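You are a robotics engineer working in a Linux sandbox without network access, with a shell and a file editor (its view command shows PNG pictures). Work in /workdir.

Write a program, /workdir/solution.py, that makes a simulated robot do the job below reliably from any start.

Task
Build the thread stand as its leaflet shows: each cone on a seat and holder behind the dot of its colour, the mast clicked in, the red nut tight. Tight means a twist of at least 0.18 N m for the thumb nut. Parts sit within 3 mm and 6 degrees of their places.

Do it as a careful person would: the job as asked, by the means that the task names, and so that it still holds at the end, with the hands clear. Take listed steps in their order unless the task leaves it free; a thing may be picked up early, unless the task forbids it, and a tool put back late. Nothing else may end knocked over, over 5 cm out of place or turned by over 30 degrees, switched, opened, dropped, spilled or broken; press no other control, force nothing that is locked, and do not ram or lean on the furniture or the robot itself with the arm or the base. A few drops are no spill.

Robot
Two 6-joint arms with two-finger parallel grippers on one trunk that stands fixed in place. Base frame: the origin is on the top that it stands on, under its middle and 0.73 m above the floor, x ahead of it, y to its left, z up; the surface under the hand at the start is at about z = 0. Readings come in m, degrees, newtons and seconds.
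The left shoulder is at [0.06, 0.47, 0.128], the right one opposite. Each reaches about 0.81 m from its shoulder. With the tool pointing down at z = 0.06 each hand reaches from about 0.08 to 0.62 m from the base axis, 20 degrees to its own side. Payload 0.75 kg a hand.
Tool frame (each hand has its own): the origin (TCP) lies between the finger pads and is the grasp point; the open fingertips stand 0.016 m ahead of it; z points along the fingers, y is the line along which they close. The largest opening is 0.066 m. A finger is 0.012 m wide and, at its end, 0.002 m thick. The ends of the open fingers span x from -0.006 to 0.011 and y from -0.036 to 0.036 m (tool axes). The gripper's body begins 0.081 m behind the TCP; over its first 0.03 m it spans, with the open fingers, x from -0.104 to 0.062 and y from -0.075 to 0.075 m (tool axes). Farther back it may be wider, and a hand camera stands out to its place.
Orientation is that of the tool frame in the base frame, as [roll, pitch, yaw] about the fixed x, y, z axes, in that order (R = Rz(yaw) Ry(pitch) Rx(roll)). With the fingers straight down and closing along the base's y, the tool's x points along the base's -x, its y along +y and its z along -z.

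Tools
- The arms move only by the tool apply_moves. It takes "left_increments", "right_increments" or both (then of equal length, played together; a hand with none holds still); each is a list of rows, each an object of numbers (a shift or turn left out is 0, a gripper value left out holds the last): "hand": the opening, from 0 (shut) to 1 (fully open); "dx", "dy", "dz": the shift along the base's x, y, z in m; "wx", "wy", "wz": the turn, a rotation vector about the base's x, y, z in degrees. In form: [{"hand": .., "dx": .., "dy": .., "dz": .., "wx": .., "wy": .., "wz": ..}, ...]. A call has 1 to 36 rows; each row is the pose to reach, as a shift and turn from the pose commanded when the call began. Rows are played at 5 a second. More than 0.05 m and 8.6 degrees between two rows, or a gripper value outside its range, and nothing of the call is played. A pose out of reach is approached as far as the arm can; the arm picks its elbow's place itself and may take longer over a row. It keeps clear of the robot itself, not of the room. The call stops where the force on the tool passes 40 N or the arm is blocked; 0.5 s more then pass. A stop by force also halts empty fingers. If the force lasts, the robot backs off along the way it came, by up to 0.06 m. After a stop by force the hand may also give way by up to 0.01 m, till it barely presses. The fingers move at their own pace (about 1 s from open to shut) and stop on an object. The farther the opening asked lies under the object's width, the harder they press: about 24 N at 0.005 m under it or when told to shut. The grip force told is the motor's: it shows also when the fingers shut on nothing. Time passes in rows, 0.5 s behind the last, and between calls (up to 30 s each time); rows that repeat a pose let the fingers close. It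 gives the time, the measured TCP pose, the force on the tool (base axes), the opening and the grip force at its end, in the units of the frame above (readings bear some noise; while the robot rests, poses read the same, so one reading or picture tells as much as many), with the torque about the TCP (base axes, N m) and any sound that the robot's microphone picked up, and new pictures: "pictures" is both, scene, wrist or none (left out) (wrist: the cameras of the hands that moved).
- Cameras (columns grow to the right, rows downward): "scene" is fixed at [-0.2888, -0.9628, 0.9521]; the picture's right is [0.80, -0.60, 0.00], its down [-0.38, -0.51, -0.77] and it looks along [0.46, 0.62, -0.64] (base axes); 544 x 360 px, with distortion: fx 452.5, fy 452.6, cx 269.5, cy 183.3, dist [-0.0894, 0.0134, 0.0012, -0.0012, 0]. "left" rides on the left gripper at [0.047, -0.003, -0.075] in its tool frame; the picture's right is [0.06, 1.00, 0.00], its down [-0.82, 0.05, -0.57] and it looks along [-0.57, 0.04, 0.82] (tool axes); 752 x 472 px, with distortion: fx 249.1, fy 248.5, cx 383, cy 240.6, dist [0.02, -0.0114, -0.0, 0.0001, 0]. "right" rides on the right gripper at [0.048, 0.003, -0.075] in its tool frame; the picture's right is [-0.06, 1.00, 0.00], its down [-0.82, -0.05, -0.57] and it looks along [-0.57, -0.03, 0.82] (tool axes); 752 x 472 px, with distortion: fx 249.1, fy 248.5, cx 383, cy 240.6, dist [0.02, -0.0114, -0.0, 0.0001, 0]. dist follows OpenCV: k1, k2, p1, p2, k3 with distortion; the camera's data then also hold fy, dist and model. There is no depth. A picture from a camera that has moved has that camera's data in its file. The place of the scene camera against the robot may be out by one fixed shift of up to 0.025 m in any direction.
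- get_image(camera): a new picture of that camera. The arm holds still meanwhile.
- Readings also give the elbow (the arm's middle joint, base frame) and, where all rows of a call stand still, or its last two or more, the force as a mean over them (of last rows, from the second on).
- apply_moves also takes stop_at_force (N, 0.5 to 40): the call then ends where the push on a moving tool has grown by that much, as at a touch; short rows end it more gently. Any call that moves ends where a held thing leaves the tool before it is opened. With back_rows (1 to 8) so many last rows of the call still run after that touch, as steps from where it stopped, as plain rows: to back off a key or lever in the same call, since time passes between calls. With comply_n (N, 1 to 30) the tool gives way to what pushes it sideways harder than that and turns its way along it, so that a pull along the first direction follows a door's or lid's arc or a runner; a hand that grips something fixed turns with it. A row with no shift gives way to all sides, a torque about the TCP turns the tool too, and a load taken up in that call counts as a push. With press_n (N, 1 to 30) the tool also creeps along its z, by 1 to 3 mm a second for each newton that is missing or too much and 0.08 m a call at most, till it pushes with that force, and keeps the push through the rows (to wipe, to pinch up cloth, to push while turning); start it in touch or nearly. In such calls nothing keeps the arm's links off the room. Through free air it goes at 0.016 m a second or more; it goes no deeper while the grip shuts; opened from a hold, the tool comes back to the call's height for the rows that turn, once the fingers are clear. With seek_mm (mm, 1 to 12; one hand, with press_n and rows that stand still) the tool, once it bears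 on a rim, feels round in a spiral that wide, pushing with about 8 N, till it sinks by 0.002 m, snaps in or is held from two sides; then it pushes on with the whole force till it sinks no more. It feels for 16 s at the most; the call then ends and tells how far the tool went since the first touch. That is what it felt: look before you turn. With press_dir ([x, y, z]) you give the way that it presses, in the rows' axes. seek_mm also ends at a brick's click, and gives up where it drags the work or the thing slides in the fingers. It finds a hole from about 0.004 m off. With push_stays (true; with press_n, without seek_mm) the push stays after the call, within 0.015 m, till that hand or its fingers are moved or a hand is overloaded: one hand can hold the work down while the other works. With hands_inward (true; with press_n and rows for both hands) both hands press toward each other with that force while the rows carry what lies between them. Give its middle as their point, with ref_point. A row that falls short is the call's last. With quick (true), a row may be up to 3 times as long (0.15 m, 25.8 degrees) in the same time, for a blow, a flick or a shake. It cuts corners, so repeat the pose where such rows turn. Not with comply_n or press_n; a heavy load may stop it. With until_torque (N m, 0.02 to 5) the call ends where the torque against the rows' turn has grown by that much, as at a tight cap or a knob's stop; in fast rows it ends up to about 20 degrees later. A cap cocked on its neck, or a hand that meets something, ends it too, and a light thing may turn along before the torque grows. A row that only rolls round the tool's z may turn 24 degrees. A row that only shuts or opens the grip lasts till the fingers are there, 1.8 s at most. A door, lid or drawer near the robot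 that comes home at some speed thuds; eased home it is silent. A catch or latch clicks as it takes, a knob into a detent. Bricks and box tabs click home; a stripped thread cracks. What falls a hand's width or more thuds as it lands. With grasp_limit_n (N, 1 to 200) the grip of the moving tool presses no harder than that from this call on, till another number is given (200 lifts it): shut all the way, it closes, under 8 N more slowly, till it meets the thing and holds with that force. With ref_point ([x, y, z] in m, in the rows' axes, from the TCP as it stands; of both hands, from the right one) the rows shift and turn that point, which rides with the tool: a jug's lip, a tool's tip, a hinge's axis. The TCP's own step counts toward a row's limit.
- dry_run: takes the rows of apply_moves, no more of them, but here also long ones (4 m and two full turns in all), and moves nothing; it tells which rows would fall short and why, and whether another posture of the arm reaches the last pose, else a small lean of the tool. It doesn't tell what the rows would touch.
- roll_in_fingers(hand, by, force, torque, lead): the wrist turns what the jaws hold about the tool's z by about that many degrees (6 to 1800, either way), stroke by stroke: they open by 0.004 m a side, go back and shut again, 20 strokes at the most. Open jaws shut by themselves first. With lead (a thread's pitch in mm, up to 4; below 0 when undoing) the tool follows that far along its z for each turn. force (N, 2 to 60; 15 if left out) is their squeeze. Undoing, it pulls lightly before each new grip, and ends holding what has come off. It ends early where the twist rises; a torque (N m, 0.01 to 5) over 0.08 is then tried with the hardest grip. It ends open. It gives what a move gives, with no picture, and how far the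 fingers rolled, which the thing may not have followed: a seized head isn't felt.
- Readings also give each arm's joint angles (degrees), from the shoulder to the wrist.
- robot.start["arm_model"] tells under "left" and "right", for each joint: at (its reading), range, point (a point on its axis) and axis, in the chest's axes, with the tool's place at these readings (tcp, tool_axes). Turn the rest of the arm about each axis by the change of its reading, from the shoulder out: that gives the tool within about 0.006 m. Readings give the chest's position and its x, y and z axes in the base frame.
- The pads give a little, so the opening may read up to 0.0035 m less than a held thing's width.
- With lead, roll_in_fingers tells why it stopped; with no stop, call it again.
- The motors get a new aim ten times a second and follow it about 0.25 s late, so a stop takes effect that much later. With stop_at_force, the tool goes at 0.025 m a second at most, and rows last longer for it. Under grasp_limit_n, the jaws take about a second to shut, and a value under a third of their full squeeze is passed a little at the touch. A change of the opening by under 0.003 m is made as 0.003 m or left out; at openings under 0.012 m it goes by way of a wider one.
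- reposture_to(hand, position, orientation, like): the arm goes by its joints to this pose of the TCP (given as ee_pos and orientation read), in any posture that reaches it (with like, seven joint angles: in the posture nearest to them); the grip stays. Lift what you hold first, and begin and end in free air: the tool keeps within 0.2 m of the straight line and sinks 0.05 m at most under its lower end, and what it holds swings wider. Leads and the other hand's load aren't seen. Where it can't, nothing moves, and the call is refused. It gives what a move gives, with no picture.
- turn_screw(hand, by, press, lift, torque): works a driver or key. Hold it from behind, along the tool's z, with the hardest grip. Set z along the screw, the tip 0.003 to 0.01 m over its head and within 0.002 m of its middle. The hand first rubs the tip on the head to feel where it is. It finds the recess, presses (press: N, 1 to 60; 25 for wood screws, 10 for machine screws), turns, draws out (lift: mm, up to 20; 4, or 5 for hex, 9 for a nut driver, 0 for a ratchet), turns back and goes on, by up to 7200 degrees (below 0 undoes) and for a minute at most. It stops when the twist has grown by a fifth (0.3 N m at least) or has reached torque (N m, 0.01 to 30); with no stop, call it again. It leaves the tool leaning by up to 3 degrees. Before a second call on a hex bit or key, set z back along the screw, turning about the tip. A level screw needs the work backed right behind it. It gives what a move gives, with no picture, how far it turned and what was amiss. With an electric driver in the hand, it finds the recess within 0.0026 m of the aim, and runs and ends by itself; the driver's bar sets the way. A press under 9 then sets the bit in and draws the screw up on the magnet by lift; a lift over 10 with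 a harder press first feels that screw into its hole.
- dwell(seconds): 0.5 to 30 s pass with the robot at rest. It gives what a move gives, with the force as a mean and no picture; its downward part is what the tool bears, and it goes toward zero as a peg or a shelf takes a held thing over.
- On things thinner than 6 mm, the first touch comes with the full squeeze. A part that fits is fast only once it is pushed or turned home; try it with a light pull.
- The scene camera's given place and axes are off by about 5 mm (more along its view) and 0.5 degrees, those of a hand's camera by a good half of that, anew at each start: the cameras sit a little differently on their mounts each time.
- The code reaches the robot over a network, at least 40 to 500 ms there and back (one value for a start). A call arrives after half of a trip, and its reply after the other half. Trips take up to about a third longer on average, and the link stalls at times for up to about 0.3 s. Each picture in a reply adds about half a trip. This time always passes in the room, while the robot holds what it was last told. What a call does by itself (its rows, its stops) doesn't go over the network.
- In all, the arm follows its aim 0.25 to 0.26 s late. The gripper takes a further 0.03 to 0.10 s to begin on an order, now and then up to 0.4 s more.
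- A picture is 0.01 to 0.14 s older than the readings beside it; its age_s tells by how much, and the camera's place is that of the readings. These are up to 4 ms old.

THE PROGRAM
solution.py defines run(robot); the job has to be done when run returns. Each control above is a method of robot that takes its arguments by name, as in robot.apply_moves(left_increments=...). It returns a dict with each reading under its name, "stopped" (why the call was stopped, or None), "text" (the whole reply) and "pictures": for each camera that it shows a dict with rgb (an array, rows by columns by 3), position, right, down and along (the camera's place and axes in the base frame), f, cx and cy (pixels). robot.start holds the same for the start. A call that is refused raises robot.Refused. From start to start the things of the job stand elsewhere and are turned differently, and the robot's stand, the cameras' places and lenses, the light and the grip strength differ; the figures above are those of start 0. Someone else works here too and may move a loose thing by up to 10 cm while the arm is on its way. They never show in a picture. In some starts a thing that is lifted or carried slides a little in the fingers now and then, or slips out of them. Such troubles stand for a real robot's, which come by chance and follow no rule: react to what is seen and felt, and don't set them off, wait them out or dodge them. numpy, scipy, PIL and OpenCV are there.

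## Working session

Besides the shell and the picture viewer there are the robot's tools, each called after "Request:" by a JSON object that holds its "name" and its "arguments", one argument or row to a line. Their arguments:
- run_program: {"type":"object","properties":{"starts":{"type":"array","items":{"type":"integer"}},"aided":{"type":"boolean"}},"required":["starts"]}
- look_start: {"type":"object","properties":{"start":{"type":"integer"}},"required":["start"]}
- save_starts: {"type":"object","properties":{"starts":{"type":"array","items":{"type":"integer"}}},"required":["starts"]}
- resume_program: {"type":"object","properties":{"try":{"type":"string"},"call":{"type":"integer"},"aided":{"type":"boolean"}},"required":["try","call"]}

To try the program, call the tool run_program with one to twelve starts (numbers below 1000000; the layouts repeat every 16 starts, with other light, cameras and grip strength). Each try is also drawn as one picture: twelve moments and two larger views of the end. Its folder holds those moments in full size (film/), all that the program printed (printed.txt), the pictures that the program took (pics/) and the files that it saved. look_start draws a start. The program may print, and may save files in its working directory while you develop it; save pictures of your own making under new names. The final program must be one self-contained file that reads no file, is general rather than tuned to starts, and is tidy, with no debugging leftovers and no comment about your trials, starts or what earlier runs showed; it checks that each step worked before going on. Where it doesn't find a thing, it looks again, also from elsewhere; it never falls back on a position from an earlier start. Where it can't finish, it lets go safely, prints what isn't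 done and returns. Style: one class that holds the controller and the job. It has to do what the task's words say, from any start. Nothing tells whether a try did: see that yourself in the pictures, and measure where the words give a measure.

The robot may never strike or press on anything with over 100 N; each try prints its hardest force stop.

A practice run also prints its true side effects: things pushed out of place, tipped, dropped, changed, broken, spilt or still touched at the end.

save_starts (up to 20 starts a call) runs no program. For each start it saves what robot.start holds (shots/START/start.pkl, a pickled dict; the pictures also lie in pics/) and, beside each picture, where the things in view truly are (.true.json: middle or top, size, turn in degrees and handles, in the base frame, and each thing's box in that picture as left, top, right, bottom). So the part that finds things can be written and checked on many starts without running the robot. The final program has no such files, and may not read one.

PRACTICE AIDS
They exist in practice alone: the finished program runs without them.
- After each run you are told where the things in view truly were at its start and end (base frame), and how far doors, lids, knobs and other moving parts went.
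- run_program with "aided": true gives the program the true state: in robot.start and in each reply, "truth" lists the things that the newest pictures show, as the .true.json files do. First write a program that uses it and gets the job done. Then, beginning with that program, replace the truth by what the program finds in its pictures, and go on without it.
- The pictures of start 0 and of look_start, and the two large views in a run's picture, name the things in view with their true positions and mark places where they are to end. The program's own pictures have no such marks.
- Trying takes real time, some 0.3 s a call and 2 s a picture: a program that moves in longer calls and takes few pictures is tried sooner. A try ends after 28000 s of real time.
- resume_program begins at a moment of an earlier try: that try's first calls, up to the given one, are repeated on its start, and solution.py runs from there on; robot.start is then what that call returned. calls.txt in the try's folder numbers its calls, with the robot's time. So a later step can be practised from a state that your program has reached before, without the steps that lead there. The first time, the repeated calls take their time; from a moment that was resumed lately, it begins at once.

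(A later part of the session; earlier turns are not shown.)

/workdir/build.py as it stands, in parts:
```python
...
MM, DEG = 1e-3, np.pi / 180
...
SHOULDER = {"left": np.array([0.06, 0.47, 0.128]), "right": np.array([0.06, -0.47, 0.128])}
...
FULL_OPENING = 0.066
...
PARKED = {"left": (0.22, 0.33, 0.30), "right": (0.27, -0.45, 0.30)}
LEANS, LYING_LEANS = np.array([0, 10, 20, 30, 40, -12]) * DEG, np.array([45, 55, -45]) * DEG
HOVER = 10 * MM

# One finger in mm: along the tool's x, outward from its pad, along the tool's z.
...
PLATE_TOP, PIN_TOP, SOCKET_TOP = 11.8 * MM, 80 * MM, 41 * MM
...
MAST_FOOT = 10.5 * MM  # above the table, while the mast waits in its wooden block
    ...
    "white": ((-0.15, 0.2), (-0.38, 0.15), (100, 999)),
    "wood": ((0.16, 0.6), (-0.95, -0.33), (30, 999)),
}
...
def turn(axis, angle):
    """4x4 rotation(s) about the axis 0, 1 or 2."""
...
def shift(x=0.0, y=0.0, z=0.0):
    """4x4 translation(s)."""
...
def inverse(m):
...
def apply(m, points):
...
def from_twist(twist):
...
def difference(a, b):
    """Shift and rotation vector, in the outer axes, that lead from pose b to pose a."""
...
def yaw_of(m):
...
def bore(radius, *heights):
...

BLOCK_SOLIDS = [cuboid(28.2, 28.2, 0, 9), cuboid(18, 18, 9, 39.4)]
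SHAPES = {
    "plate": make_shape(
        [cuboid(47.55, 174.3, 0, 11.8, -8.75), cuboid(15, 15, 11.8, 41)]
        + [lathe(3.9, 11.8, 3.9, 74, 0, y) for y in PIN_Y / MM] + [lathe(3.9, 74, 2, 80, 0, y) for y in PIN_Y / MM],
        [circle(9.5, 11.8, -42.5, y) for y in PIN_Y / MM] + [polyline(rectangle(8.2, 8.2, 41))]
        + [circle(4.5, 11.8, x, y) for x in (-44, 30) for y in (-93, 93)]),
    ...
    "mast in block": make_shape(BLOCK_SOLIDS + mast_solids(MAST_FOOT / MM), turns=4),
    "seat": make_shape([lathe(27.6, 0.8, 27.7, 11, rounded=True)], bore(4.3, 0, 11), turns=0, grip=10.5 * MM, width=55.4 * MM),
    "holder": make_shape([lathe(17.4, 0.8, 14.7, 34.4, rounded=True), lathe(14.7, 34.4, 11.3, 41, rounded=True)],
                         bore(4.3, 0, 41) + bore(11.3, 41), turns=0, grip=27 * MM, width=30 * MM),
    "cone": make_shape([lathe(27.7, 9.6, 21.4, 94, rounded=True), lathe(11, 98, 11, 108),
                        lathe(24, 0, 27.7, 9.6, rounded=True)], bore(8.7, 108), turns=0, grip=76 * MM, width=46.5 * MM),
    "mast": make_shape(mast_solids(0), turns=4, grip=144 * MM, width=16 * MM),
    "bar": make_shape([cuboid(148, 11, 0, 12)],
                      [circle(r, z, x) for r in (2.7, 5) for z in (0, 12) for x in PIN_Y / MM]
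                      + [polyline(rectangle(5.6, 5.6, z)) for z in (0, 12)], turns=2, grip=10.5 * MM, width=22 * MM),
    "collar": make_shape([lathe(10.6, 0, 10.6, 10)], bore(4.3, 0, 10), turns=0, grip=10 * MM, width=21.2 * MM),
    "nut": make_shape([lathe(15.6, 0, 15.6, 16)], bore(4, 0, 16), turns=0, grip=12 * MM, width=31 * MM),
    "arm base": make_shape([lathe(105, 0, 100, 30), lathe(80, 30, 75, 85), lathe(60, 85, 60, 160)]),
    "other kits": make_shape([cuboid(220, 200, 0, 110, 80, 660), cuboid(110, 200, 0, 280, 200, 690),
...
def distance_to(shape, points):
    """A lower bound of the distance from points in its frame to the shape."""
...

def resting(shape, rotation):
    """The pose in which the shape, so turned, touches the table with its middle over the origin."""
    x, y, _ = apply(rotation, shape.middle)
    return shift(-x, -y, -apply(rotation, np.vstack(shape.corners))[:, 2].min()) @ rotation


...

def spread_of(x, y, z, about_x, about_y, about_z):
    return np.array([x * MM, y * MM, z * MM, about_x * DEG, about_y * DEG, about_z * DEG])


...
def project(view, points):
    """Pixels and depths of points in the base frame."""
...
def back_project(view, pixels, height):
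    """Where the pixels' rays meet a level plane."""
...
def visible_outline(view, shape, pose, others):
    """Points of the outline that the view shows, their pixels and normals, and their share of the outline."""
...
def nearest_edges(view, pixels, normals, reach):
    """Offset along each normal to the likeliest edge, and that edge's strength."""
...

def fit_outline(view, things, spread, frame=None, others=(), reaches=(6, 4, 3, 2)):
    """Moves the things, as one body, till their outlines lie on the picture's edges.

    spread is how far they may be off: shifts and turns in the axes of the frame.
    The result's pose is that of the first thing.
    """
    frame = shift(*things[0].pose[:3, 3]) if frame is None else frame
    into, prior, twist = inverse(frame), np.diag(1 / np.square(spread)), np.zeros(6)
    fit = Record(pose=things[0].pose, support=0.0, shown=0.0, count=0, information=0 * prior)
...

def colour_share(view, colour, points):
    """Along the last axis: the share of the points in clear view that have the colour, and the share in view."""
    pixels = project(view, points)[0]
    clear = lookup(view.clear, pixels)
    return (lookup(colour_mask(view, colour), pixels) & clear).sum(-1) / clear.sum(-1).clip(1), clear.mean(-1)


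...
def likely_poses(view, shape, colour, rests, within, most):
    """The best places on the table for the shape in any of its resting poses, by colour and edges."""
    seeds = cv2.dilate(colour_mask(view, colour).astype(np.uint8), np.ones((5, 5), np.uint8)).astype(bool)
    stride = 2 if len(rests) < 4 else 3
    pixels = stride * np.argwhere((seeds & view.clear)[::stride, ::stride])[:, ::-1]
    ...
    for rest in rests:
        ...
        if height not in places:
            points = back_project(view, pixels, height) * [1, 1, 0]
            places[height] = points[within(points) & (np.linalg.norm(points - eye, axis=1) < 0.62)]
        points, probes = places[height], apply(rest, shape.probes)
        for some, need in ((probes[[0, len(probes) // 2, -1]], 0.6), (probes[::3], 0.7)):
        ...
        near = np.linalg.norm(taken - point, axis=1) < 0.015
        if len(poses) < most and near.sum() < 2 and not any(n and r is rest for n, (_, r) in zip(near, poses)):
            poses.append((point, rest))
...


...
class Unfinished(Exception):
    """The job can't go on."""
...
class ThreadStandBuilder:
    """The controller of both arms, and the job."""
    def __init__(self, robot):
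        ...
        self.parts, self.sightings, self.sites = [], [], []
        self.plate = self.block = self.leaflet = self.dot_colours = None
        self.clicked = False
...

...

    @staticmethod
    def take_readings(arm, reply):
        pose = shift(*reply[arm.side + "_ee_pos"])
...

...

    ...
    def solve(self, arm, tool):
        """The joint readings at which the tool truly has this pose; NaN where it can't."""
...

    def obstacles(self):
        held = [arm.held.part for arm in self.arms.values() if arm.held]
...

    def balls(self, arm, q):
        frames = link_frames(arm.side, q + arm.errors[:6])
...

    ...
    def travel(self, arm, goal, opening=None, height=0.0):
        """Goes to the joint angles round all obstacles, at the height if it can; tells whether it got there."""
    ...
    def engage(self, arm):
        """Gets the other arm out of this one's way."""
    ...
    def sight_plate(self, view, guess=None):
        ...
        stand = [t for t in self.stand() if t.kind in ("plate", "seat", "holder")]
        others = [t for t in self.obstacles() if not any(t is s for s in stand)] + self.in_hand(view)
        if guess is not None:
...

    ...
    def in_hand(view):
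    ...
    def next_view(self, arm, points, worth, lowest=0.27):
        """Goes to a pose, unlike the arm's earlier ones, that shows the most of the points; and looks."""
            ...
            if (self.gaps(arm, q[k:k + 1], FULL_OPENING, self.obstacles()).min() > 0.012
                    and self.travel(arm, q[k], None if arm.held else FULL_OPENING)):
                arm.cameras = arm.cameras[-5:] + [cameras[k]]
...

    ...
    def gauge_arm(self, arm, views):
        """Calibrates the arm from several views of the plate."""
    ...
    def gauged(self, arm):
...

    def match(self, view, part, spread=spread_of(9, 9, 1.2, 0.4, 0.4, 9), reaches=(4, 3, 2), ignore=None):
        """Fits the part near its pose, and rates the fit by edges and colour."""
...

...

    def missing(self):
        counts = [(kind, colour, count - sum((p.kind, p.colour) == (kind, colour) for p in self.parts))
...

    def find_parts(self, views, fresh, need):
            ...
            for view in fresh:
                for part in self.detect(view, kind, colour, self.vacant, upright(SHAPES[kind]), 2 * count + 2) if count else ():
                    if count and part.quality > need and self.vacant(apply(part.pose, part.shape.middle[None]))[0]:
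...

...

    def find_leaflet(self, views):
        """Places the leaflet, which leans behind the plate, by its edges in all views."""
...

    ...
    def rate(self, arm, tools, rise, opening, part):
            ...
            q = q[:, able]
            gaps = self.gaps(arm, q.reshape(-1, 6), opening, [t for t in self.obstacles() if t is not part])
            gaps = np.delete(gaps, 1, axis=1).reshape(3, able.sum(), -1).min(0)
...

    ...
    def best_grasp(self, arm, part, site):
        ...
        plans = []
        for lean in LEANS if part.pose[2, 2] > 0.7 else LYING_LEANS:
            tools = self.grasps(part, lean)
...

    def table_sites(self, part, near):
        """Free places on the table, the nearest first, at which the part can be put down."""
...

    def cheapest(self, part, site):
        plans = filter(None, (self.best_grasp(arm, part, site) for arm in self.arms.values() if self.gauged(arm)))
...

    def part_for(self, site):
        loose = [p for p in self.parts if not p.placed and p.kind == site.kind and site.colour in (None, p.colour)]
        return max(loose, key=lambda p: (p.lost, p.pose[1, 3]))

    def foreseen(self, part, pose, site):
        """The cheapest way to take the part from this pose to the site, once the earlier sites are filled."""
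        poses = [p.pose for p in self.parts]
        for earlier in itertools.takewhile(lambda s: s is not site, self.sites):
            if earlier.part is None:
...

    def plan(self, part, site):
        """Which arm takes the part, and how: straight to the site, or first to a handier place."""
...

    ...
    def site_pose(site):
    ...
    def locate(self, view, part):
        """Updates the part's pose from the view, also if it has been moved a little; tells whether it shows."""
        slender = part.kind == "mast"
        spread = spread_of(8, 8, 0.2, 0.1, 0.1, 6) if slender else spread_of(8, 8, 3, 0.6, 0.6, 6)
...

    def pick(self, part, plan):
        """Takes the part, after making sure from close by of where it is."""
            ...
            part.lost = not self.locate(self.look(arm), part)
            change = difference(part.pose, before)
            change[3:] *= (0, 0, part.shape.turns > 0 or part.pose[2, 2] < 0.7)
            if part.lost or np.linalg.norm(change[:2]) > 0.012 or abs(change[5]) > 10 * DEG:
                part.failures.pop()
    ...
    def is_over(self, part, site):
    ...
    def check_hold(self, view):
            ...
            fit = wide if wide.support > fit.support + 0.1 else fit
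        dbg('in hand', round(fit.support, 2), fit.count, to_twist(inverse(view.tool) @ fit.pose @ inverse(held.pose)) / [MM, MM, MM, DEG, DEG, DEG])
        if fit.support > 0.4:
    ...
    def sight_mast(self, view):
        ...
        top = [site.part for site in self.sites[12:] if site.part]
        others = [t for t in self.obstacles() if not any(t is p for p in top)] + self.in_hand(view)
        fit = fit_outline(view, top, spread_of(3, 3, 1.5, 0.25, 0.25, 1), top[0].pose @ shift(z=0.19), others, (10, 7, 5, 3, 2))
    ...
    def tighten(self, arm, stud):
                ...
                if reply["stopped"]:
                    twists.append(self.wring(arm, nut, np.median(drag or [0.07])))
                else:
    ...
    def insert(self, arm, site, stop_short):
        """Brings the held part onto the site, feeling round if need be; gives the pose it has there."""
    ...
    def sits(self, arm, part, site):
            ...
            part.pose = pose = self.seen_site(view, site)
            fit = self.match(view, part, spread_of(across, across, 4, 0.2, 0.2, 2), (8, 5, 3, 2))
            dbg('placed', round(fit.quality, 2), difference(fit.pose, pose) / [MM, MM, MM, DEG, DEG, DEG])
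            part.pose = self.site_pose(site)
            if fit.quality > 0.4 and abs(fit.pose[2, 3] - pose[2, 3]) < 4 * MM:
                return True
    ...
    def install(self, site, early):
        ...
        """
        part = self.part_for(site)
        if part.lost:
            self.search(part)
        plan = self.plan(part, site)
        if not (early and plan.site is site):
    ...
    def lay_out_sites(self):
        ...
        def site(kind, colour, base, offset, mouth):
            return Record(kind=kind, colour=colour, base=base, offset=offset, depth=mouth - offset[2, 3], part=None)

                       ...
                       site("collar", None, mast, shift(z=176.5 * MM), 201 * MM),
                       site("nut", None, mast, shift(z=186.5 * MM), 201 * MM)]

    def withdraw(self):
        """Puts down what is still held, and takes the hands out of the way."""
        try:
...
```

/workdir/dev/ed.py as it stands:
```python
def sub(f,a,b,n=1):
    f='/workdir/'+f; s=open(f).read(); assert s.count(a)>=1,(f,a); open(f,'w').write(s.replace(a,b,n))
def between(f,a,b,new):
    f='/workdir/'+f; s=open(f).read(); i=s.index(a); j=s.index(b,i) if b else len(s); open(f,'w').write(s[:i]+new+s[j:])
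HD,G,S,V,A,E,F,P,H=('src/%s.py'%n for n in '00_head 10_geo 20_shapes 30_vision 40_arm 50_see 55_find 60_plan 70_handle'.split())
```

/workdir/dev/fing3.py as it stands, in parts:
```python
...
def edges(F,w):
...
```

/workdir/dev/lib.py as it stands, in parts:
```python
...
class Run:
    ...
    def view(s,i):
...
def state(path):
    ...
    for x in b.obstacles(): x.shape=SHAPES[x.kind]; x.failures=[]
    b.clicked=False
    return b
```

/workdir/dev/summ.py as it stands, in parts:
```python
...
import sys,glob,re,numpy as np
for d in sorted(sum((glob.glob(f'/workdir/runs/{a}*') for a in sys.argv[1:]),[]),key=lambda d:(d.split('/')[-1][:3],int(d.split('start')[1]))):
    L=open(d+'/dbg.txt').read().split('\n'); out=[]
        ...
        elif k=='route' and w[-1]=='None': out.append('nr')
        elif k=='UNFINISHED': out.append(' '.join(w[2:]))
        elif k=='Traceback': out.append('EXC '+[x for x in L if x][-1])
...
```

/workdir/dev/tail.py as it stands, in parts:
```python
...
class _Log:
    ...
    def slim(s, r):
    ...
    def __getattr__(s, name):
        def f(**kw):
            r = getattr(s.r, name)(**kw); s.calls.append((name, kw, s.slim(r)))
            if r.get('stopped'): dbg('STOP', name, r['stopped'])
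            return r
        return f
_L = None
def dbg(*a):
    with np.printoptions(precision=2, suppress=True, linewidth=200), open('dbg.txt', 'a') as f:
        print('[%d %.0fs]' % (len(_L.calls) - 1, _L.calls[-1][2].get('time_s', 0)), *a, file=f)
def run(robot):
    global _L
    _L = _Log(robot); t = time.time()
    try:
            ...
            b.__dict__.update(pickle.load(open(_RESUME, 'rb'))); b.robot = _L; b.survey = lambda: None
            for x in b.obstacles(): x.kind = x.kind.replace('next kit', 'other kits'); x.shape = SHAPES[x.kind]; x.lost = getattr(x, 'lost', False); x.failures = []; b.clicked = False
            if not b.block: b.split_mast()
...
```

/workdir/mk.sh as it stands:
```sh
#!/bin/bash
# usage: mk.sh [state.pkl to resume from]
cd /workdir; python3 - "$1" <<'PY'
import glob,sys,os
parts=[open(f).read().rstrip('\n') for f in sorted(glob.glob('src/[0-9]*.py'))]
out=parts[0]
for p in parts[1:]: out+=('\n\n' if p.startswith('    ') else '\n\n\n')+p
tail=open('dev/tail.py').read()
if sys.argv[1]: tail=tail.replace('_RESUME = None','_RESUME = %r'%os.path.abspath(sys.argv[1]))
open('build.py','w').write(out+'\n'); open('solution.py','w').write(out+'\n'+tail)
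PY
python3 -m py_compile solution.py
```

```bash
cd /workdir/dev && python3 - <<'EOF'
from ed import *
# ---- vision: joint fit over several views
between(V,'def fit_outline(','def colour_share(','''def edge_terms(view, body, others, frame, reach):
    """For each outline point in view: the offset to its edge, that edge's strength, the blur to allow,
    and how the offset changes with a twist of the body in the frame."""
    seen = [visible_outline(view, t.shape, t.pose, [o for o in [*body, *others] if o is not t]) for t in body]
    points, pixels, normals = (np.vstack([s[k] for s in seen]) for k in range(3))
    if not len(points):
        return np.zeros((0, 9)), 0.0
    blur = np.hypot(0.6, 0.2 * MM * view.focal[0] / project(view, points)[1])
    nudged = project(view, points + 1e-5 * frame[:3, :3].T[:, None])[0]
    pull = ((nudged - pixels) * normals).sum(-1).T / 1e-5
    return np.column_stack([*nearest_edges(view, pixels, normals, reach), blur, pull,
                            np.cross(apply(inverse(frame), points), pull)]), seen[0][3]


def fit_outline(views, things, spread, frame=None, others=(), reaches=(6, 4, 3, 2)):
    """Moves the things, as one body, till their outlines lie on the pictures' edges.

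    spread is how far they may be off: shifts and turns in the axes of the frame.
    The result's pose is that of the first thing.
    """
    frame = shift(*things[0].pose[:3, 3]) if frame is None else frame
    into, prior, twist = inverse(frame), np.diag(1 / np.square(spread)), np.zeros(6)
    fit = Record(pose=things[0].pose, support=0.0, shown=0.0, count=0, information=0 * prior)
    for reach in reaches:
        body = [Record(shape=t.shape, pose=frame @ from_twist(twist) @ into @ t.pose) for t in things]
        terms, shown = zip(*(edge_terms(view, body, others, frame, reach) for view in views))
        terms = np.vstack(terms)
        if len(terms) < 10:
            fit.support = 0.0
            return fit
        (offsets, strength, blur), rates, step = terms[:, :3].T, terms[:, 3:], np.zeros(6)
        for scale in reach * np.array([0.9, 0.6, 0.45, 0.4, 0.4]):
            weights = (strength / 15).clip(0, 1) / (1 + ((offsets - rates @ step) / scale) ** 2) ** 2 / blur ** 2
            fit.information = rates.T * weights @ rates
            step = np.linalg.solve(fit.information + prior, rates.T @ (weights * offsets) - prior @ twist)
        twist += step
        fit.pose = frame @ from_twist(twist) @ into @ things[0].pose
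        fit.count, fit.shown = len(terms), max(shown)
        fit.support = np.mean((np.abs(offsets - rates @ step) < 1.4 * blur) & (strength > 3))
    return fit


''')
import re,glob
for f in glob.glob('/workdir/src/[5-7]*.py')+['/workdir/dev/lib.py']:
    s=open(f).read(); s=re.sub(r'fit_outline\((view|lens|v),',r'fit_outline([\1],',s); open(f,'w').write(s)
sub(V,'''            points = back_project(view, pixels, height) * [1, 1, 0]
            places[height] = points[within(points) & (np.linalg.norm(points - eye, axis=1) < 0.62)]
''','''            points = back_project(view, pixels, height)
            places[height] = points[within(points) & (np.linalg.norm(points - eye, axis=1) < 0.62)] * [1, 1, 0]
''')
sub(V,"near.sum() < 2 and","near.sum() < max(2, most - 12) and")
sub(V,'"""The best places on the table for','"""The best places for')
# ---- shapes
between(S,'def resting(','def spread_of','''def resting(shape, tilt, yaws=None, level=0.0):
    """The shape so tilted, at this level with its middle over the origin; turned by the yaws, else in
    steps that the search can bridge."""
    tilted = turn(1, tilt)
    corners = apply(tilted, np.vstack(shape.corners))
    x, y, _ = apply(tilted, shape.middle)
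    if yaws is None:
        span = 2 * np.pi / (shape.turns if tilt == 0 and shape.turns else 1)
        radius = np.abs(corners[:, :2] - (x, y)).max() * (1 if shape.turns else np.sin(tilt))
        yaws = np.linspace(0, span, int(span * radius / (6 * MM)) + 1, endpoint=False)
    return list(turn(2, yaws) @ shift(-x, -y, level - corners[:, 2].min()) @ tilted)


def thing(kind, pose, colour=None):
    return Record(kind=kind, shape=SHAPES[kind], pose=pose, colour=colour, placed=False, lost=False, failures=[])


def middle_of(part):
    return apply(part.pose, part.shape.middle)


''')
sub(S,'''bore(4.3, 0, 11), turns=0, grip=10.5 * MM, width=55.4 * MM),''','''bore(4.3, 0, 11),
                       turns=0, grip=10.5 * MM, width=55.4 * MM, falls=(0,), askew=(12, 25, 40, 60, 80)),''')
sub(S,'''bore(4.3, 0, 41) + bore(11.3, 41), turns=0, grip=27 * MM, width=30 * MM),''','''bore(4.3, 0, 41) + bore(11.3, 41),
                         turns=0, grip=27 * MM, width=30 * MM, falls=(0, 94.6, 180), askew=(20, 45, 70, 115)),''')
sub(S,'''bore(8.7, 108), turns=0, grip=76 * MM, width=46.5 * MM),''','''bore(8.7, 108),
                       turns=0, grip=76 * MM, width=46.5 * MM, falls=(0, 94.3), askew=(12, 25, 45, 65, 80, 108)),''')
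sub(S,'''turns=4, grip=144 * MM, width=16 * MM),''','''turns=4, grip=144 * MM, width=16 * MM, falls=(0, 90), askew=(7, 65, 80, 100, 115)),''')
sub(S,''' for z in (0, 12)], turns=2, grip=10.5 * MM, width=22 * MM),''',''' for z in (0, 12)],
                      turns=2, grip=10.5 * MM, width=22 * MM, falls=(0,), askew=(5, 13, 24)),''')
sub(S,'''bore(4.3, 0, 10), turns=0, grip=10 * MM, width=21.2 * MM),''','''bore(4.3, 0, 10),
                         turns=0, grip=10 * MM, width=21.2 * MM, falls=(0, 90), askew=(30, 60)),''')
sub(S,'''bore(4, 0, 16), turns=0, grip=12 * MM, width=31 * MM),''','''bore(4, 0, 16),
                      turns=0, grip=12 * MM, width=31 * MM, falls=(0, 90), askew=(20, 40, 65)),''')
sub(S,'''BLOCK_SOLIDS = ''','''# turns: the shape's symmetry (0: round); grip: the height at which it is taken; falls and askew: the
# tilts in degrees at which it may lie after a fall, flat or propped on something.
BLOCK_SOLIDS = ''')
sub(HD,'''LEANS, LYING_LEANS = np.array([0, 10, 20, 30, 40, -12]) * DEG, np.array([45, 55, -45]) * DEG
''','''LEANS = np.array([0, 10, 20, 30, 40, -12]) * DEG
LEANS_AFTER_FALL = np.array([0, 20, -20, 40, 50, -45, 70, -70, 90, -90, 115, -115, 135, -135]) * DEG
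''')
sub(HD,'''"wood": ((0.16''','''"steel": ((-0.2, 0.2), (-0.4, 0.25), (35, 999)),
    "wood": ((0.16''')
# ---- arm
between(A,'    def obstacles(','    def balls(','''    def obstacles(self, *but):
        """The things whose places are known, but for the given ones."""
        but += tuple(arm.held.part for arm in self.arms.values() if arm.held)
        return [t for t in [*self.fixtures, self.plate, self.block, self.leaflet, *self.parts]
                if t and not t.lost and not any(t is other for other in but)]

    def room(self, points, *but):
        """How far the points are from the nearest thing."""
        return np.min([distance_to(t.shape, apply(inverse(t.pose), points)) for t in self.obstacles(*but)], axis=0)

''')
sub(A,"self.plate = self.block = self.leaflet = self.dot_colours = None","self.plate = self.block = self.leaflet = self.dot_colours = self.current = None")
sub(E,"[t for t in self.obstacles() if not any(t is s for s in stand)]","self.obstacles(*stand)")
sub(E,"self.travel(arm, q[k], None if arm.held else FULL_OPENING)","self.travel(arm, q[k], None if arm.held else FULL_OPENING, 0 if self.floor else 0.13)")
# ---- find
between(F,'    def match(','    def missing(','''    def match(self, views, part, spread=spread_of(9, 9, 1.2, 0.4, 0.4, 9), reaches=(4, 3, 2), but=()):
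        """Fits the part near its pose, and rates the fit by edges and colour."""
        others = self.obstacles(part, *but) + [t for t in self.in_hand(views[0]) if t.shape is not part.shape]
        fit = fit_outline(views, [part], spread, shift(*middle_of(part)), others, reaches)
        share = colour_share(views[0], part.colour, apply(fit.pose, part.shape.probes))[0] if part.colour else 1
        fit.quality = fit.support * min(1, fit.shown / 0.7) * min(1, 0.3 + share) * min(1, fit.count / 25)
        return fit

    def confirmation(self, views, part, but=()):
        """How well each of the views shows the part just where it is thought to be."""
        return [self.match([view], part, spread_of(2, 2, 1, 0.3, 0.3, 1.5), (3, 2), but).quality for view in views]

    def vacant(self, points, *but):
        """Which of the points lie over the work area, and not over a known thing."""
        x, y = apply(inverse(self.plate.pose), points)[:, :2].T
        free = (-0.42 < x) & (x < 0.36) & (np.abs(y) < 0.52)
        for t in self.obstacles(*but):
            near = free & (np.abs(points - middle_of(t))[:, :2] < t.shape.reach).all(1)
            free[near] = distance_to(t.shape, apply(inverse(t.pose), points[near] * [1, 1, 0] + [0, 0, 0.008])) > 0.006
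        return free

    def detect(self, view, kind, colour, within, most, but=()):
        """Things of the kind that the view shows standing where within() allows, the best fitting first."""
        shape = SHAPES[kind]
        found = [thing(kind, pose, colour) for pose in likely_poses(view, shape, colour, resting(shape, 0), within, most)]
        for part in found:
            fit = self.match([view], part, but=but)
            part.pose, part.quality = fit.pose, fit.quality
        return sorted(found, key=lambda part: -part.quality)

''')
between(F,"                for part in self.detect(view, kind, colour, self.vacant","    def find_leaflet",'''                for part in self.detect(view, kind, colour, self.vacant, 2 * count + 2) if count else ():
                    if (count and part.quality > need and self.vacant(middle_of(part)[None])[0]
                            and max(self.confirmation([v for v in views if v is not view], part)) > need - 0.1):
                        self.parts.append(part)
                        count -= 1

    def find_moved(self, view, part, radius, need):
        """Looks for the part standing on the table round its last place; tells whether the view shows it."""
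        kind, colour, but = ("mast in block", "wood", (part, self.block)) if part.kind == "mast" else (part.kind, part.colour, (part,))

        def within(points):
            return self.vacant(points, *but) & (np.linalg.norm((points - part.pose[:3, 3])[:, :2], axis=1) < radius)

        for best in self.detect(view, kind, colour, within, 4, but)[:1]:
            dbg('again', round(best.quality, 2), difference(best.pose, part.pose)[:3] * 1000)
            if best.quality > need:
                part.pose = best.pose
                if part.kind == "mast":
                    self.block.pose, part.pose = best.pose, best.pose @ shift(z=MAST_FOOT)
                return True
        return False

    def find_fallen(self, views, part, radius, tilts):
        """Looks for the part in any attitude, also on the stand; tells whether two of the views agree on it."""
        def within(points):
            free = np.linalg.norm((points - part.pose[:3, 3])[:, :2], axis=1) < radius
            free[free] = self.room(points[free]) > 2 * MM
            return free

        shape, spread, found = part.shape, spread_of(6, 6, 5, 7, 7, 7), []
        rests = [rest for tilt in tilts for level in (0, PLATE_TOP) for rest in resting(shape, tilt * DEG, None, level)]
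        guesses = [thing(part.kind, pose, part.colour)
                   for pose in likely_poses(views[0], shape, part.colour or "steel", rests, within, 20)]
        sites = [site for site in self.sites if site.base.placed or site.base is self.plate]
        threaded = [thing(part.kind, shift(z=up) @ self.site_pose(site), part.colour)
                    for site in sites for up in (0, 6 * MM, 11 * MM)]
        for guess in guesses + threaded:
            free = any(guess is g for g in guesses)
            fit = self.match(views[:1], guess, spread if free else spread_of(0.6, 0.6, 3, 0.5, 0.5, 2))
            if fit.quality > 0.35:
                guess.pose = fit.pose
                guess.pose = self.match(views, guess, spread if free else spread_of(0.6, 0.6, 3, 0.5, 0.5, 2), (6, 4, 3, 2)).pose
                skin = apply(guess.pose, shape.skin)
                gap = min(skin[:, 2].min(), self.room(skin).min())
                if abs(gap) < 5 * MM or not free:
                    found.append((np.sort(self.confirmation(views, guess))[-2:] @ (0.7, 0.3), guess.pose))
        quality, pose = max(found, key=lambda f: f[0], default=(0, None))
        dbg('fallen', round(quality, 2), pose is not None and np.r_[apply(pose, shape.middle) * 1000, np.arccos(pose[2, 2].clip(-1, 1)) / DEG])
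        if quality > 0.5:
            level = pose[2, 2] > np.cos(5 * DEG)
            part.pose = shift(*apply(pose, shape.middle)) @ turn(2, yaw_of(pose)) @ shift(*-shape.middle) if level else pose
        return quality > 0.5

    def search(self, part):
        """Looks from several sides for a part that is no longer where it was."""
        arms = sorted(filter(self.gauged, self.arms.values()), key=lambda arm: np.linalg.norm(SHOULDER[arm.side] - part.pose[:3, 3]))
        grid = np.array([(x, y, 0) for x in np.linspace(-1, 1, 7) for y in np.linspace(-1, 1, 7)])
        views = []
        for turn_number, radius in enumerate((0.13, 0.2, 0.3, 0.5)):
            arm, worth = arms[turn_number % 2 * (len(arms) - 1)], np.exp(-(grid ** 2).sum(1))
            self.engage(arm)
            for _ in range(4):
                views.insert(0, self.next_view(arm, part.pose[:3, 3] * [1, 1, 0] + 0.8 * radius * grid, worth,
                                               0.27 if part.kind == "mast" else 0.17))
                if (self.find_moved(views[0], part, radius + 0.1, 0.75)
                        or len(views) > 1 and self.find_fallen(views[:4], part, radius + 0.1, part.shape.falls + part.shape.askew)):
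                    part.lost = False
                    return
        raise Unfinished(f"the {part.kind} is lost")

''')
# ---- plan
sub(P,"[t for t in self.obstacles() if t is not part])","self.obstacles(part))")
sub(P,"LEANS if part.pose[2, 2] > 0.7 else LYING_LEANS","LEANS if part.pose[2, 2] > 0.99 else LEANS_AFTER_FALL")
between(P,'    def table_sites(','    def cheapest(','''    def table_sites(self, part, near, rest=turn(2, np.pi / 2)):
        """Free places on the table, the nearest first, at which the part can be put down so turned."""
        if part.kind == "mast" and rest[2, 2] == 1:
            return [Record(kind="table", base=self.block, offset=shift(z=MAST_FOOT), depth=0.03, rank=0)]
        places = apply(self.plate.pose, np.array([(x, y, 0) for x in np.arange(-0.26, 0.15, 0.02)
                                                  for y in np.arange(-0.38, 0.39, 0.02)]))
        spots = places[:, None] + apply(rest, part.shape.probes[::2]) * [1, 1, 0] + [0, 0, 0.008]
        places = places[self.room(spots, part).min(1) > 0.026]
        return [Record(kind="table", base=None, offset=shift(*place) @ rest, depth=0.0, rank=0)
                for place in places[np.argsort(np.linalg.norm(places[:, :2] - near[:2], axis=1))]]

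''')
sub(P,"key=lambda p: (p.lost, p.pose[1, 3]))","key=lambda p: (p.lost, p is self.current, p.pose[1, 3]))")
sub(P,"for earlier in itertools.takewhile(lambda s: s is not site, self.sites):","for earlier in self.sites[:site.rank]:")
between(P,'    def plan(','    @staticmethod\n    def site_pose','''    def relays(self, part, site, stops):
        """Plans for a first step to one of the stops, each after the cost of the whole way to the site."""
        options = []
        for stop in stops:
            onward = self.foreseen(part, self.site_pose(stop), site) if len(options) < 6 else None
            first = onward and self.cheapest(part, stop)
            options += [(first.cost + onward.cost + 2, first)] if first else []
        return options

    def plan(self, part, site):
        """Which arm takes the part, and how: straight to the site, or first to a handier place or attitude."""
        direct = self.foreseen(part, part.pose, site)
        if direct and direct.cost < 5:
            return direct
        handy = np.array([0.24, 0.7 * self.plate.pose[1, 3]])
        standing = self.table_sites(part, handy)[:120:3]
        options = self.relays(part, site, standing) + ([(direct.cost, direct)] if direct else [])
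        if not options and part.pose[2, 2] < 0.7 and len(part.shape.falls) > 1:
            sides = resting(part.shape, part.shape.falls[1] * DEG, np.arange(8) * np.pi / 4)
            lying = [stop for rest in sides for stop in self.table_sites(part, handy, rest)[:9:4]]
            for goal in [site, *standing[:3]]:
                options = options or self.relays(part, goal, lying)
        if options:
            return min(options, key=lambda option: option[0])[1]
        if any(not self.gauged(arm) and self.gauge_arm(arm, []) for arm in self.arms.values()):
            return self.plan(part, site)
        raise Unfinished(f"there is no way to take the {part.kind} to its place")

''')
# ---- handle
between(H,'        slender = part.kind','    def pick(','''        height, tilt = (4, 4) if part.pose[2, 2] < 0.998 else (0.2, 0.1) if part.kind == "mast" else (3, 0.6)
        fit = self.match([view], part, spread_of(8, 8, height, tilt, tilt, 6), (14, 9, 6, 4, 3, 2))
        dbg('locate', part.kind, round(fit.quality, 2), difference(fit.pose, part.pose) / [MM, MM, MM, DEG, DEG, DEG])
        if fit.quality < 0.65 and self.find_moved(view, part, 0.14, max(fit.quality + 0.05, 0.5)):
            return True
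        if fit.quality > 0.45:
            part.pose = fit.pose
        return fit.quality > 0.45

''')
sub(H,"            change = difference(part.pose, before)\n","            change = difference(part.pose @ shift(*contact), before @ shift(*contact))\n")
sub(H,'''            change[3:] *= (0, 0, part.shape.turns > 0 or part.pose[2, 2] < 0.7)
''','''            change[3:] *= (0, 0, part.shape.turns > 0 or abs(part.pose[2, 2]) < 0.7)
''')
between(H,'''        fit = fit_outline([view], [held.part], spread_of(0.8''','''        dbg('in hand''','''        fit = fit_outline([view], [held.part], spread_of(0.8, 1, 0.8, 0.5, 0.7, 0.7), pads, (), (5, 4, 3, 2))
        if fit.support < 0.6:
            first, most = fit.support, 45 if held.part.kind == "mast" else 18
            for swing, sunk in itertools.product(np.arange(-most, most + 1, 4.5) * DEG, (0, 0.007, 0.014)):
                slid = Record(shape=held.part.shape, pose=shift(z=-sunk) @ pads @ turn(1, swing) @ inverse(pads) @ held.part.pose)
                wide = fit_outline([view], [slid], spread_of(3, 1.5, 3, 1, 3, 1.5), pads, (), (12, 7, 4, 2))
                wide.support -= 0.1 * abs(swing) + 2 * sunk
                fit = wide if wide.support > max(first + 0.08, fit.support) and wide.count > 20 else fit
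            dbg('wide', round(first, 2), round(fit.support, 2))
''')
sub(H,"[t for t in self.obstacles() if not any(t is p for p in top)]","self.obstacles(*top)")
sub(H,"fit = self.match(view, part, spread_of(across","fit = self.match([view], part, spread_of(across")
sub(H,"abs(fit.pose[2, 3] - pose[2, 3]) < 4 * MM","abs(fit.pose[2, 3] - pose[2, 3]) < (3 if site.kind == \"nut\" else 6) * MM")
sub(H,"np.median(drag or [0.07])","max(np.median(drag or [0]), 0.06)")
sub(H,'''        part = self.part_for(site)
        if part.lost:
            self.search(part)
''','''        self.current = part = self.part_for(site)
        if part.lost:
            self.search(part)
            if self.is_over(part, site) and abs(part.pose[2, 3] - self.site_pose(site)[2, 3]) < 4 * MM and (
                    site.kind not in ("mast", "nut") or self.clicked):
                part.pose, part.placed, site.part = self.site_pose(site), True, part
                return True
''')
sub(H,'''depth=mouth - offset[2, 3], part=None)''','''depth=mouth - offset[2, 3], part=None)''')
sub(H,'''                       site("nut", None, mast, shift(z=186.5 * MM), 201 * MM)]
''','''                       site("nut", None, mast, shift(z=186.5 * MM), 201 * MM)]
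        for rank, place in enumerate(self.sites):
            place.rank = rank
''')
# ---- harness
T='dev/tail.py'
sub(T,"b.clicked = False","b.clicked = False; b.current = None")
sub(T,'''        def f(**kw):
            r = getattr(s.r, name)(**kw); s.calls''','''        def f(**kw):
            key = next((k for k in kw if k.endswith('_increments')), None)
            if _ARMED and key and len(kw[key]) > 3:
                rows = kw[key]; k = int(_RNG.integers(1, len(rows))); w = _ARMED.pop(); dbg('DROP at row', k, 'of', len(rows))
                rows = rows[:k + 2]; rows[k]['hand'] = min(1, (w + .012) / .066); rows += [dict(rows[-1], hand=rows[k]['hand'])] * 2
                getattr(s.r, name)(**{key: rows[:36]}); s.calls.append((name, {key: rows}, s.calls[-1][2]))
                kw = {key: [{'hand': 0.0}] * 2}; r = dict(getattr(s.r, name)(**kw), stopped='drop'); s.calls.append((name, kw, s.slim(r))); return r
            r = getattr(s.r, name)(**kw); s.calls''')
sub(T,"_L = None\n","_L = None; _ARMED = []; _DROPS = {}; _RNG = None\n")
sub(T,"    global _L\n","    global _L, _RNG\n    _RNG = np.random.default_rng(int(robot.start['left_ee_pos'][0] * 1e4) + int(time.time()) % 1000)\n")
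s=open('/workdir/'+T).read()
s+='''_align = ThreadStandBuilder.align
def _al(s, arm, site):
    p = arm.held.part
    if _DROPS.get(p.kind, 0) > 0 and not getattr(p, 'dropped', 0): _DROPS[p.kind] -= 1; p.dropped = 1; _ARMED.append(p.shape.width)
    return _align(s, arm, site)
ThreadStandBuilder.align = _al
'''
open('/workdir/'+T,'w').write(s)
sub('mk.sh',"open('build.py','w')","if os.environ.get('DROPS'): tail=tail.replace('_DROPS = {}','_DROPS = dict(%s)'%os.environ['DROPS'])\nopen('build.py','w')")
sub('dev/lib.py',"    b.clicked=False","    b.clicked=False; b.current=None\n    for k,x in enumerate(b.sites): x.rank=k")
sub('dev/summ.py',"        elif k=='UNFINISHED'","        elif k=='fallen': out.append(f\"<{at} F {w[3]} {nums(l).round().astype(int) if l.count('[')>1 else ''}>\")\n        elif k=='DROP': out.append(f'<{at} DROP {w[5]}/{w[7]}>')\n        elif k=='UNFINISHED'")
EOF
cd .. && grep -n "upright(\|self.match(view\|find_again" src/*.py; DROPS="seat=3,holder=4,cone=4,mast=1,bar=1,collar=1,nut=1" ./mk.sh && python3 -m pyflakes build.py 2>/dev/null | grep -v dbg | head
```

```text
src/55_find.py:80:            fit = self.match(views[:1], guess, spread if free else spread_of(0.6, 0.6, 3, 0.5, 0.5, 2))
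src/55_find.py:83:                guess.pose = self.match(views, guess, spread if free else spread_of(0.6, 0.6, 3, 0.5, 0.5, 2), (6, 4, 3, 2)).pose
```

```bash
cd /workdir && ls && cat mk.sh && wc -l src/*.py && cat dev/tail.py
```

```text
__pycache__
build.py
dev
layout.py
mk.sh
pics
runs
shots
show_true.py
solution.py
src
start0
#!/bin/bash
# usage: mk.sh [state.pkl to resume from]
cd /workdir; python3 - "$1" <<'PY'
import glob,sys,os
parts=[open(f).read().rstrip('\n') for f in sorted(glob.glob('src/[0-9]*.py'))]
out=parts[0]
for p in parts[1:]: out+=('\n\n' if p.startswith('    ') else '\n\n\n')+p
tail=open('dev/tail.py').read()
if sys.argv[1]: tail=tail.replace('_RESUME = None','_RESUME = %r'%os.path.abspath(sys.argv[1]))
if os.environ.get('DROPS'): tail=tail.replace('_DROPS = {}','_DROPS = dict(%s)'%os.environ['DROPS'])
open('build.py','w').write(out+'\n'); open('solution.py','w').write(out+'\n'+tail)
PY
python3 -m py_compile solution.py
   68 src/00_head.py
  103 src/10_geo.py
  193 src/20_shapes.py
  198 src/30_vision.py
  253 src/40_arm.py
  146 src/50_see.py
  163 src/55_find.py
  125 src/60_plan.py
  359 src/70_handle.py
 1608 total


# ======== dev only
import pickle, time, traceback, os
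class _Log:
    def __init__(s, robot):
        s.r = robot; s.start = robot.start; s.Refused = robot.Refused; s.calls = [("start", {}, s.slim(robot.start))]
    def slim(s, r):
        r = dict(r); r['pictures'] = {k: dict(p, rgb=cv2.imencode('.png', p['rgb'], [cv2.IMWRITE_PNG_COMPRESSION, 1])[1]) for k, p in (r.get('pictures') or {}).items() if k != 'scene'}; return r
    def __getattr__(s, name):
        def f(**kw):
            key = next((k for k in kw if k.endswith('_increments')), None)
            if _ARMED and key and len(kw[key]) > 3:
                rows = kw[key]; k = int(_RNG.integers(1, len(rows))); w = _ARMED.pop(); dbg('DROP at row', k, 'of', len(rows))
                rows = rows[:k + 2]; rows[k]['hand'] = min(1, (w + .012) / .066); rows += [dict(rows[-1], hand=rows[k]['hand'])] * 2
                getattr(s.r, name)(**{key: rows[:36]}); s.calls.append((name, {key: rows}, s.calls[-1][2]))
                kw = {key: [{'hand': 0.0}] * 2}; r = dict(getattr(s.r, name)(**kw), stopped='drop'); s.calls.append((name, kw, s.slim(r))); return r
            r = getattr(s.r, name)(**kw); s.calls.append((name, kw, s.slim(r)))
            if r.get('stopped'): dbg('STOP', name, r['stopped'])
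            return r
        return f
_L = None; _ARMED = []; _DROPS = {}; _RNG = None
def dbg(*a):
    with np.printoptions(precision=2, suppress=True, linewidth=200), open('dbg.txt', 'a') as f:
        print('[%d %.0fs]' % (len(_L.calls) - 1, _L.calls[-1][2].get('time_s', 0)), *a, file=f)
def run(robot):
    global _L, _RNG
    _RNG = np.random.default_rng(int(robot.start['left_ee_pos'][0] * 1e4) + int(time.time()) % 1000)
    _L = _Log(robot); t = time.time()
    try:
        b = ThreadStandBuilder.__new__(ThreadStandBuilder)
        if _RESUME:
            b.__dict__.update(pickle.load(open(_RESUME, 'rb'))); b.robot = _L; b.survey = lambda: None
            for x in b.obstacles(): x.kind = x.kind.replace('next kit', 'other kits'); x.shape = SHAPES[x.kind]; x.lost = getattr(x, 'lost', False); x.failures = []; b.clicked = False; b.current = None
            if not b.block: b.split_mast()
            done = [s.part for s in b.sites]; b.sites = []; b.lay_out_sites(); b.lay_out_sites = lambda: None
            for s, p in zip(b.sites, done): s.part = p
        else: b.__init__(_L)
        b.build()
    except Exception: print('EXC'); dbg(traceback.format_exc()[-600:])
    pickle.dump(_L.calls, open('log.pkl', 'wb')); pickle.dump(_LOOKS, open('looks.pkl', 'wb')); print('real %.0f cpu %.0f' % (time.time() - t, time.process_time()))
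def _wrap(name, after):
    f = getattr(ThreadStandBuilder, name, None)
    if f is None: return
    def g(self, *a, **k):
        t = time.process_time(); r = f(self, *a, **k); after(self, r, time.process_time() - t, *a, **k); return r
    setattr(ThreadStandBuilder, name, g)
_RESUME = None
_wrap('survey', lambda s, r, t: dbg('survey %.1fs' % t, s.plate.pose[:2, 3] * 1000, (inverse(s.plate.pose) @ s.leaflet.pose)[:2, 3] * 1000, *[np.r_[a.errors[:9] / DEG] for a in s.arms.values()]))
_wrap('route', lambda s, r, t, *a: dbg('route %.2fs' % t, a[3:], None if r is None else len(r)) if r is None or t > 2 else 0)
_inst = ThreadStandBuilder.install
def _install(s, site, early):
    pickle.dump({k: v for k, v in s.__dict__.items() if k != 'robot' and not callable(v)}, open('state_%d.pkl' % (len(_L.calls) - 1), 'wb')); return _inst(s, site, early)
ThreadStandBuilder.install = _install
_LOOKS = {}
def _rec(s, v, t, arm):
    _LOOKS[len(_L.calls) - 1] = dict(side=arm.side, mount=arm.mount, errors=arm.errors, lens=(arm.focal, arm.centre), held=arm.held and (arm.held.part.kind, arm.held.pose, arm.held.part.colour),
        things=[(t.kind, t.pose, t.colour, t.placed) for t in s.obstacles()])
_wrap('look', _rec)
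_align = ThreadStandBuilder.align
def _al(s, arm, site):
    p = arm.held.part
    if _DROPS.get(p.kind, 0) > 0 and not getattr(p, 'dropped', 0): _DROPS[p.kind] -= 1; p.dropped = 1; _ARMED.append(p.shape.width)
    return _align(s, arm, site)
ThreadStandBuilder.align = _al
```

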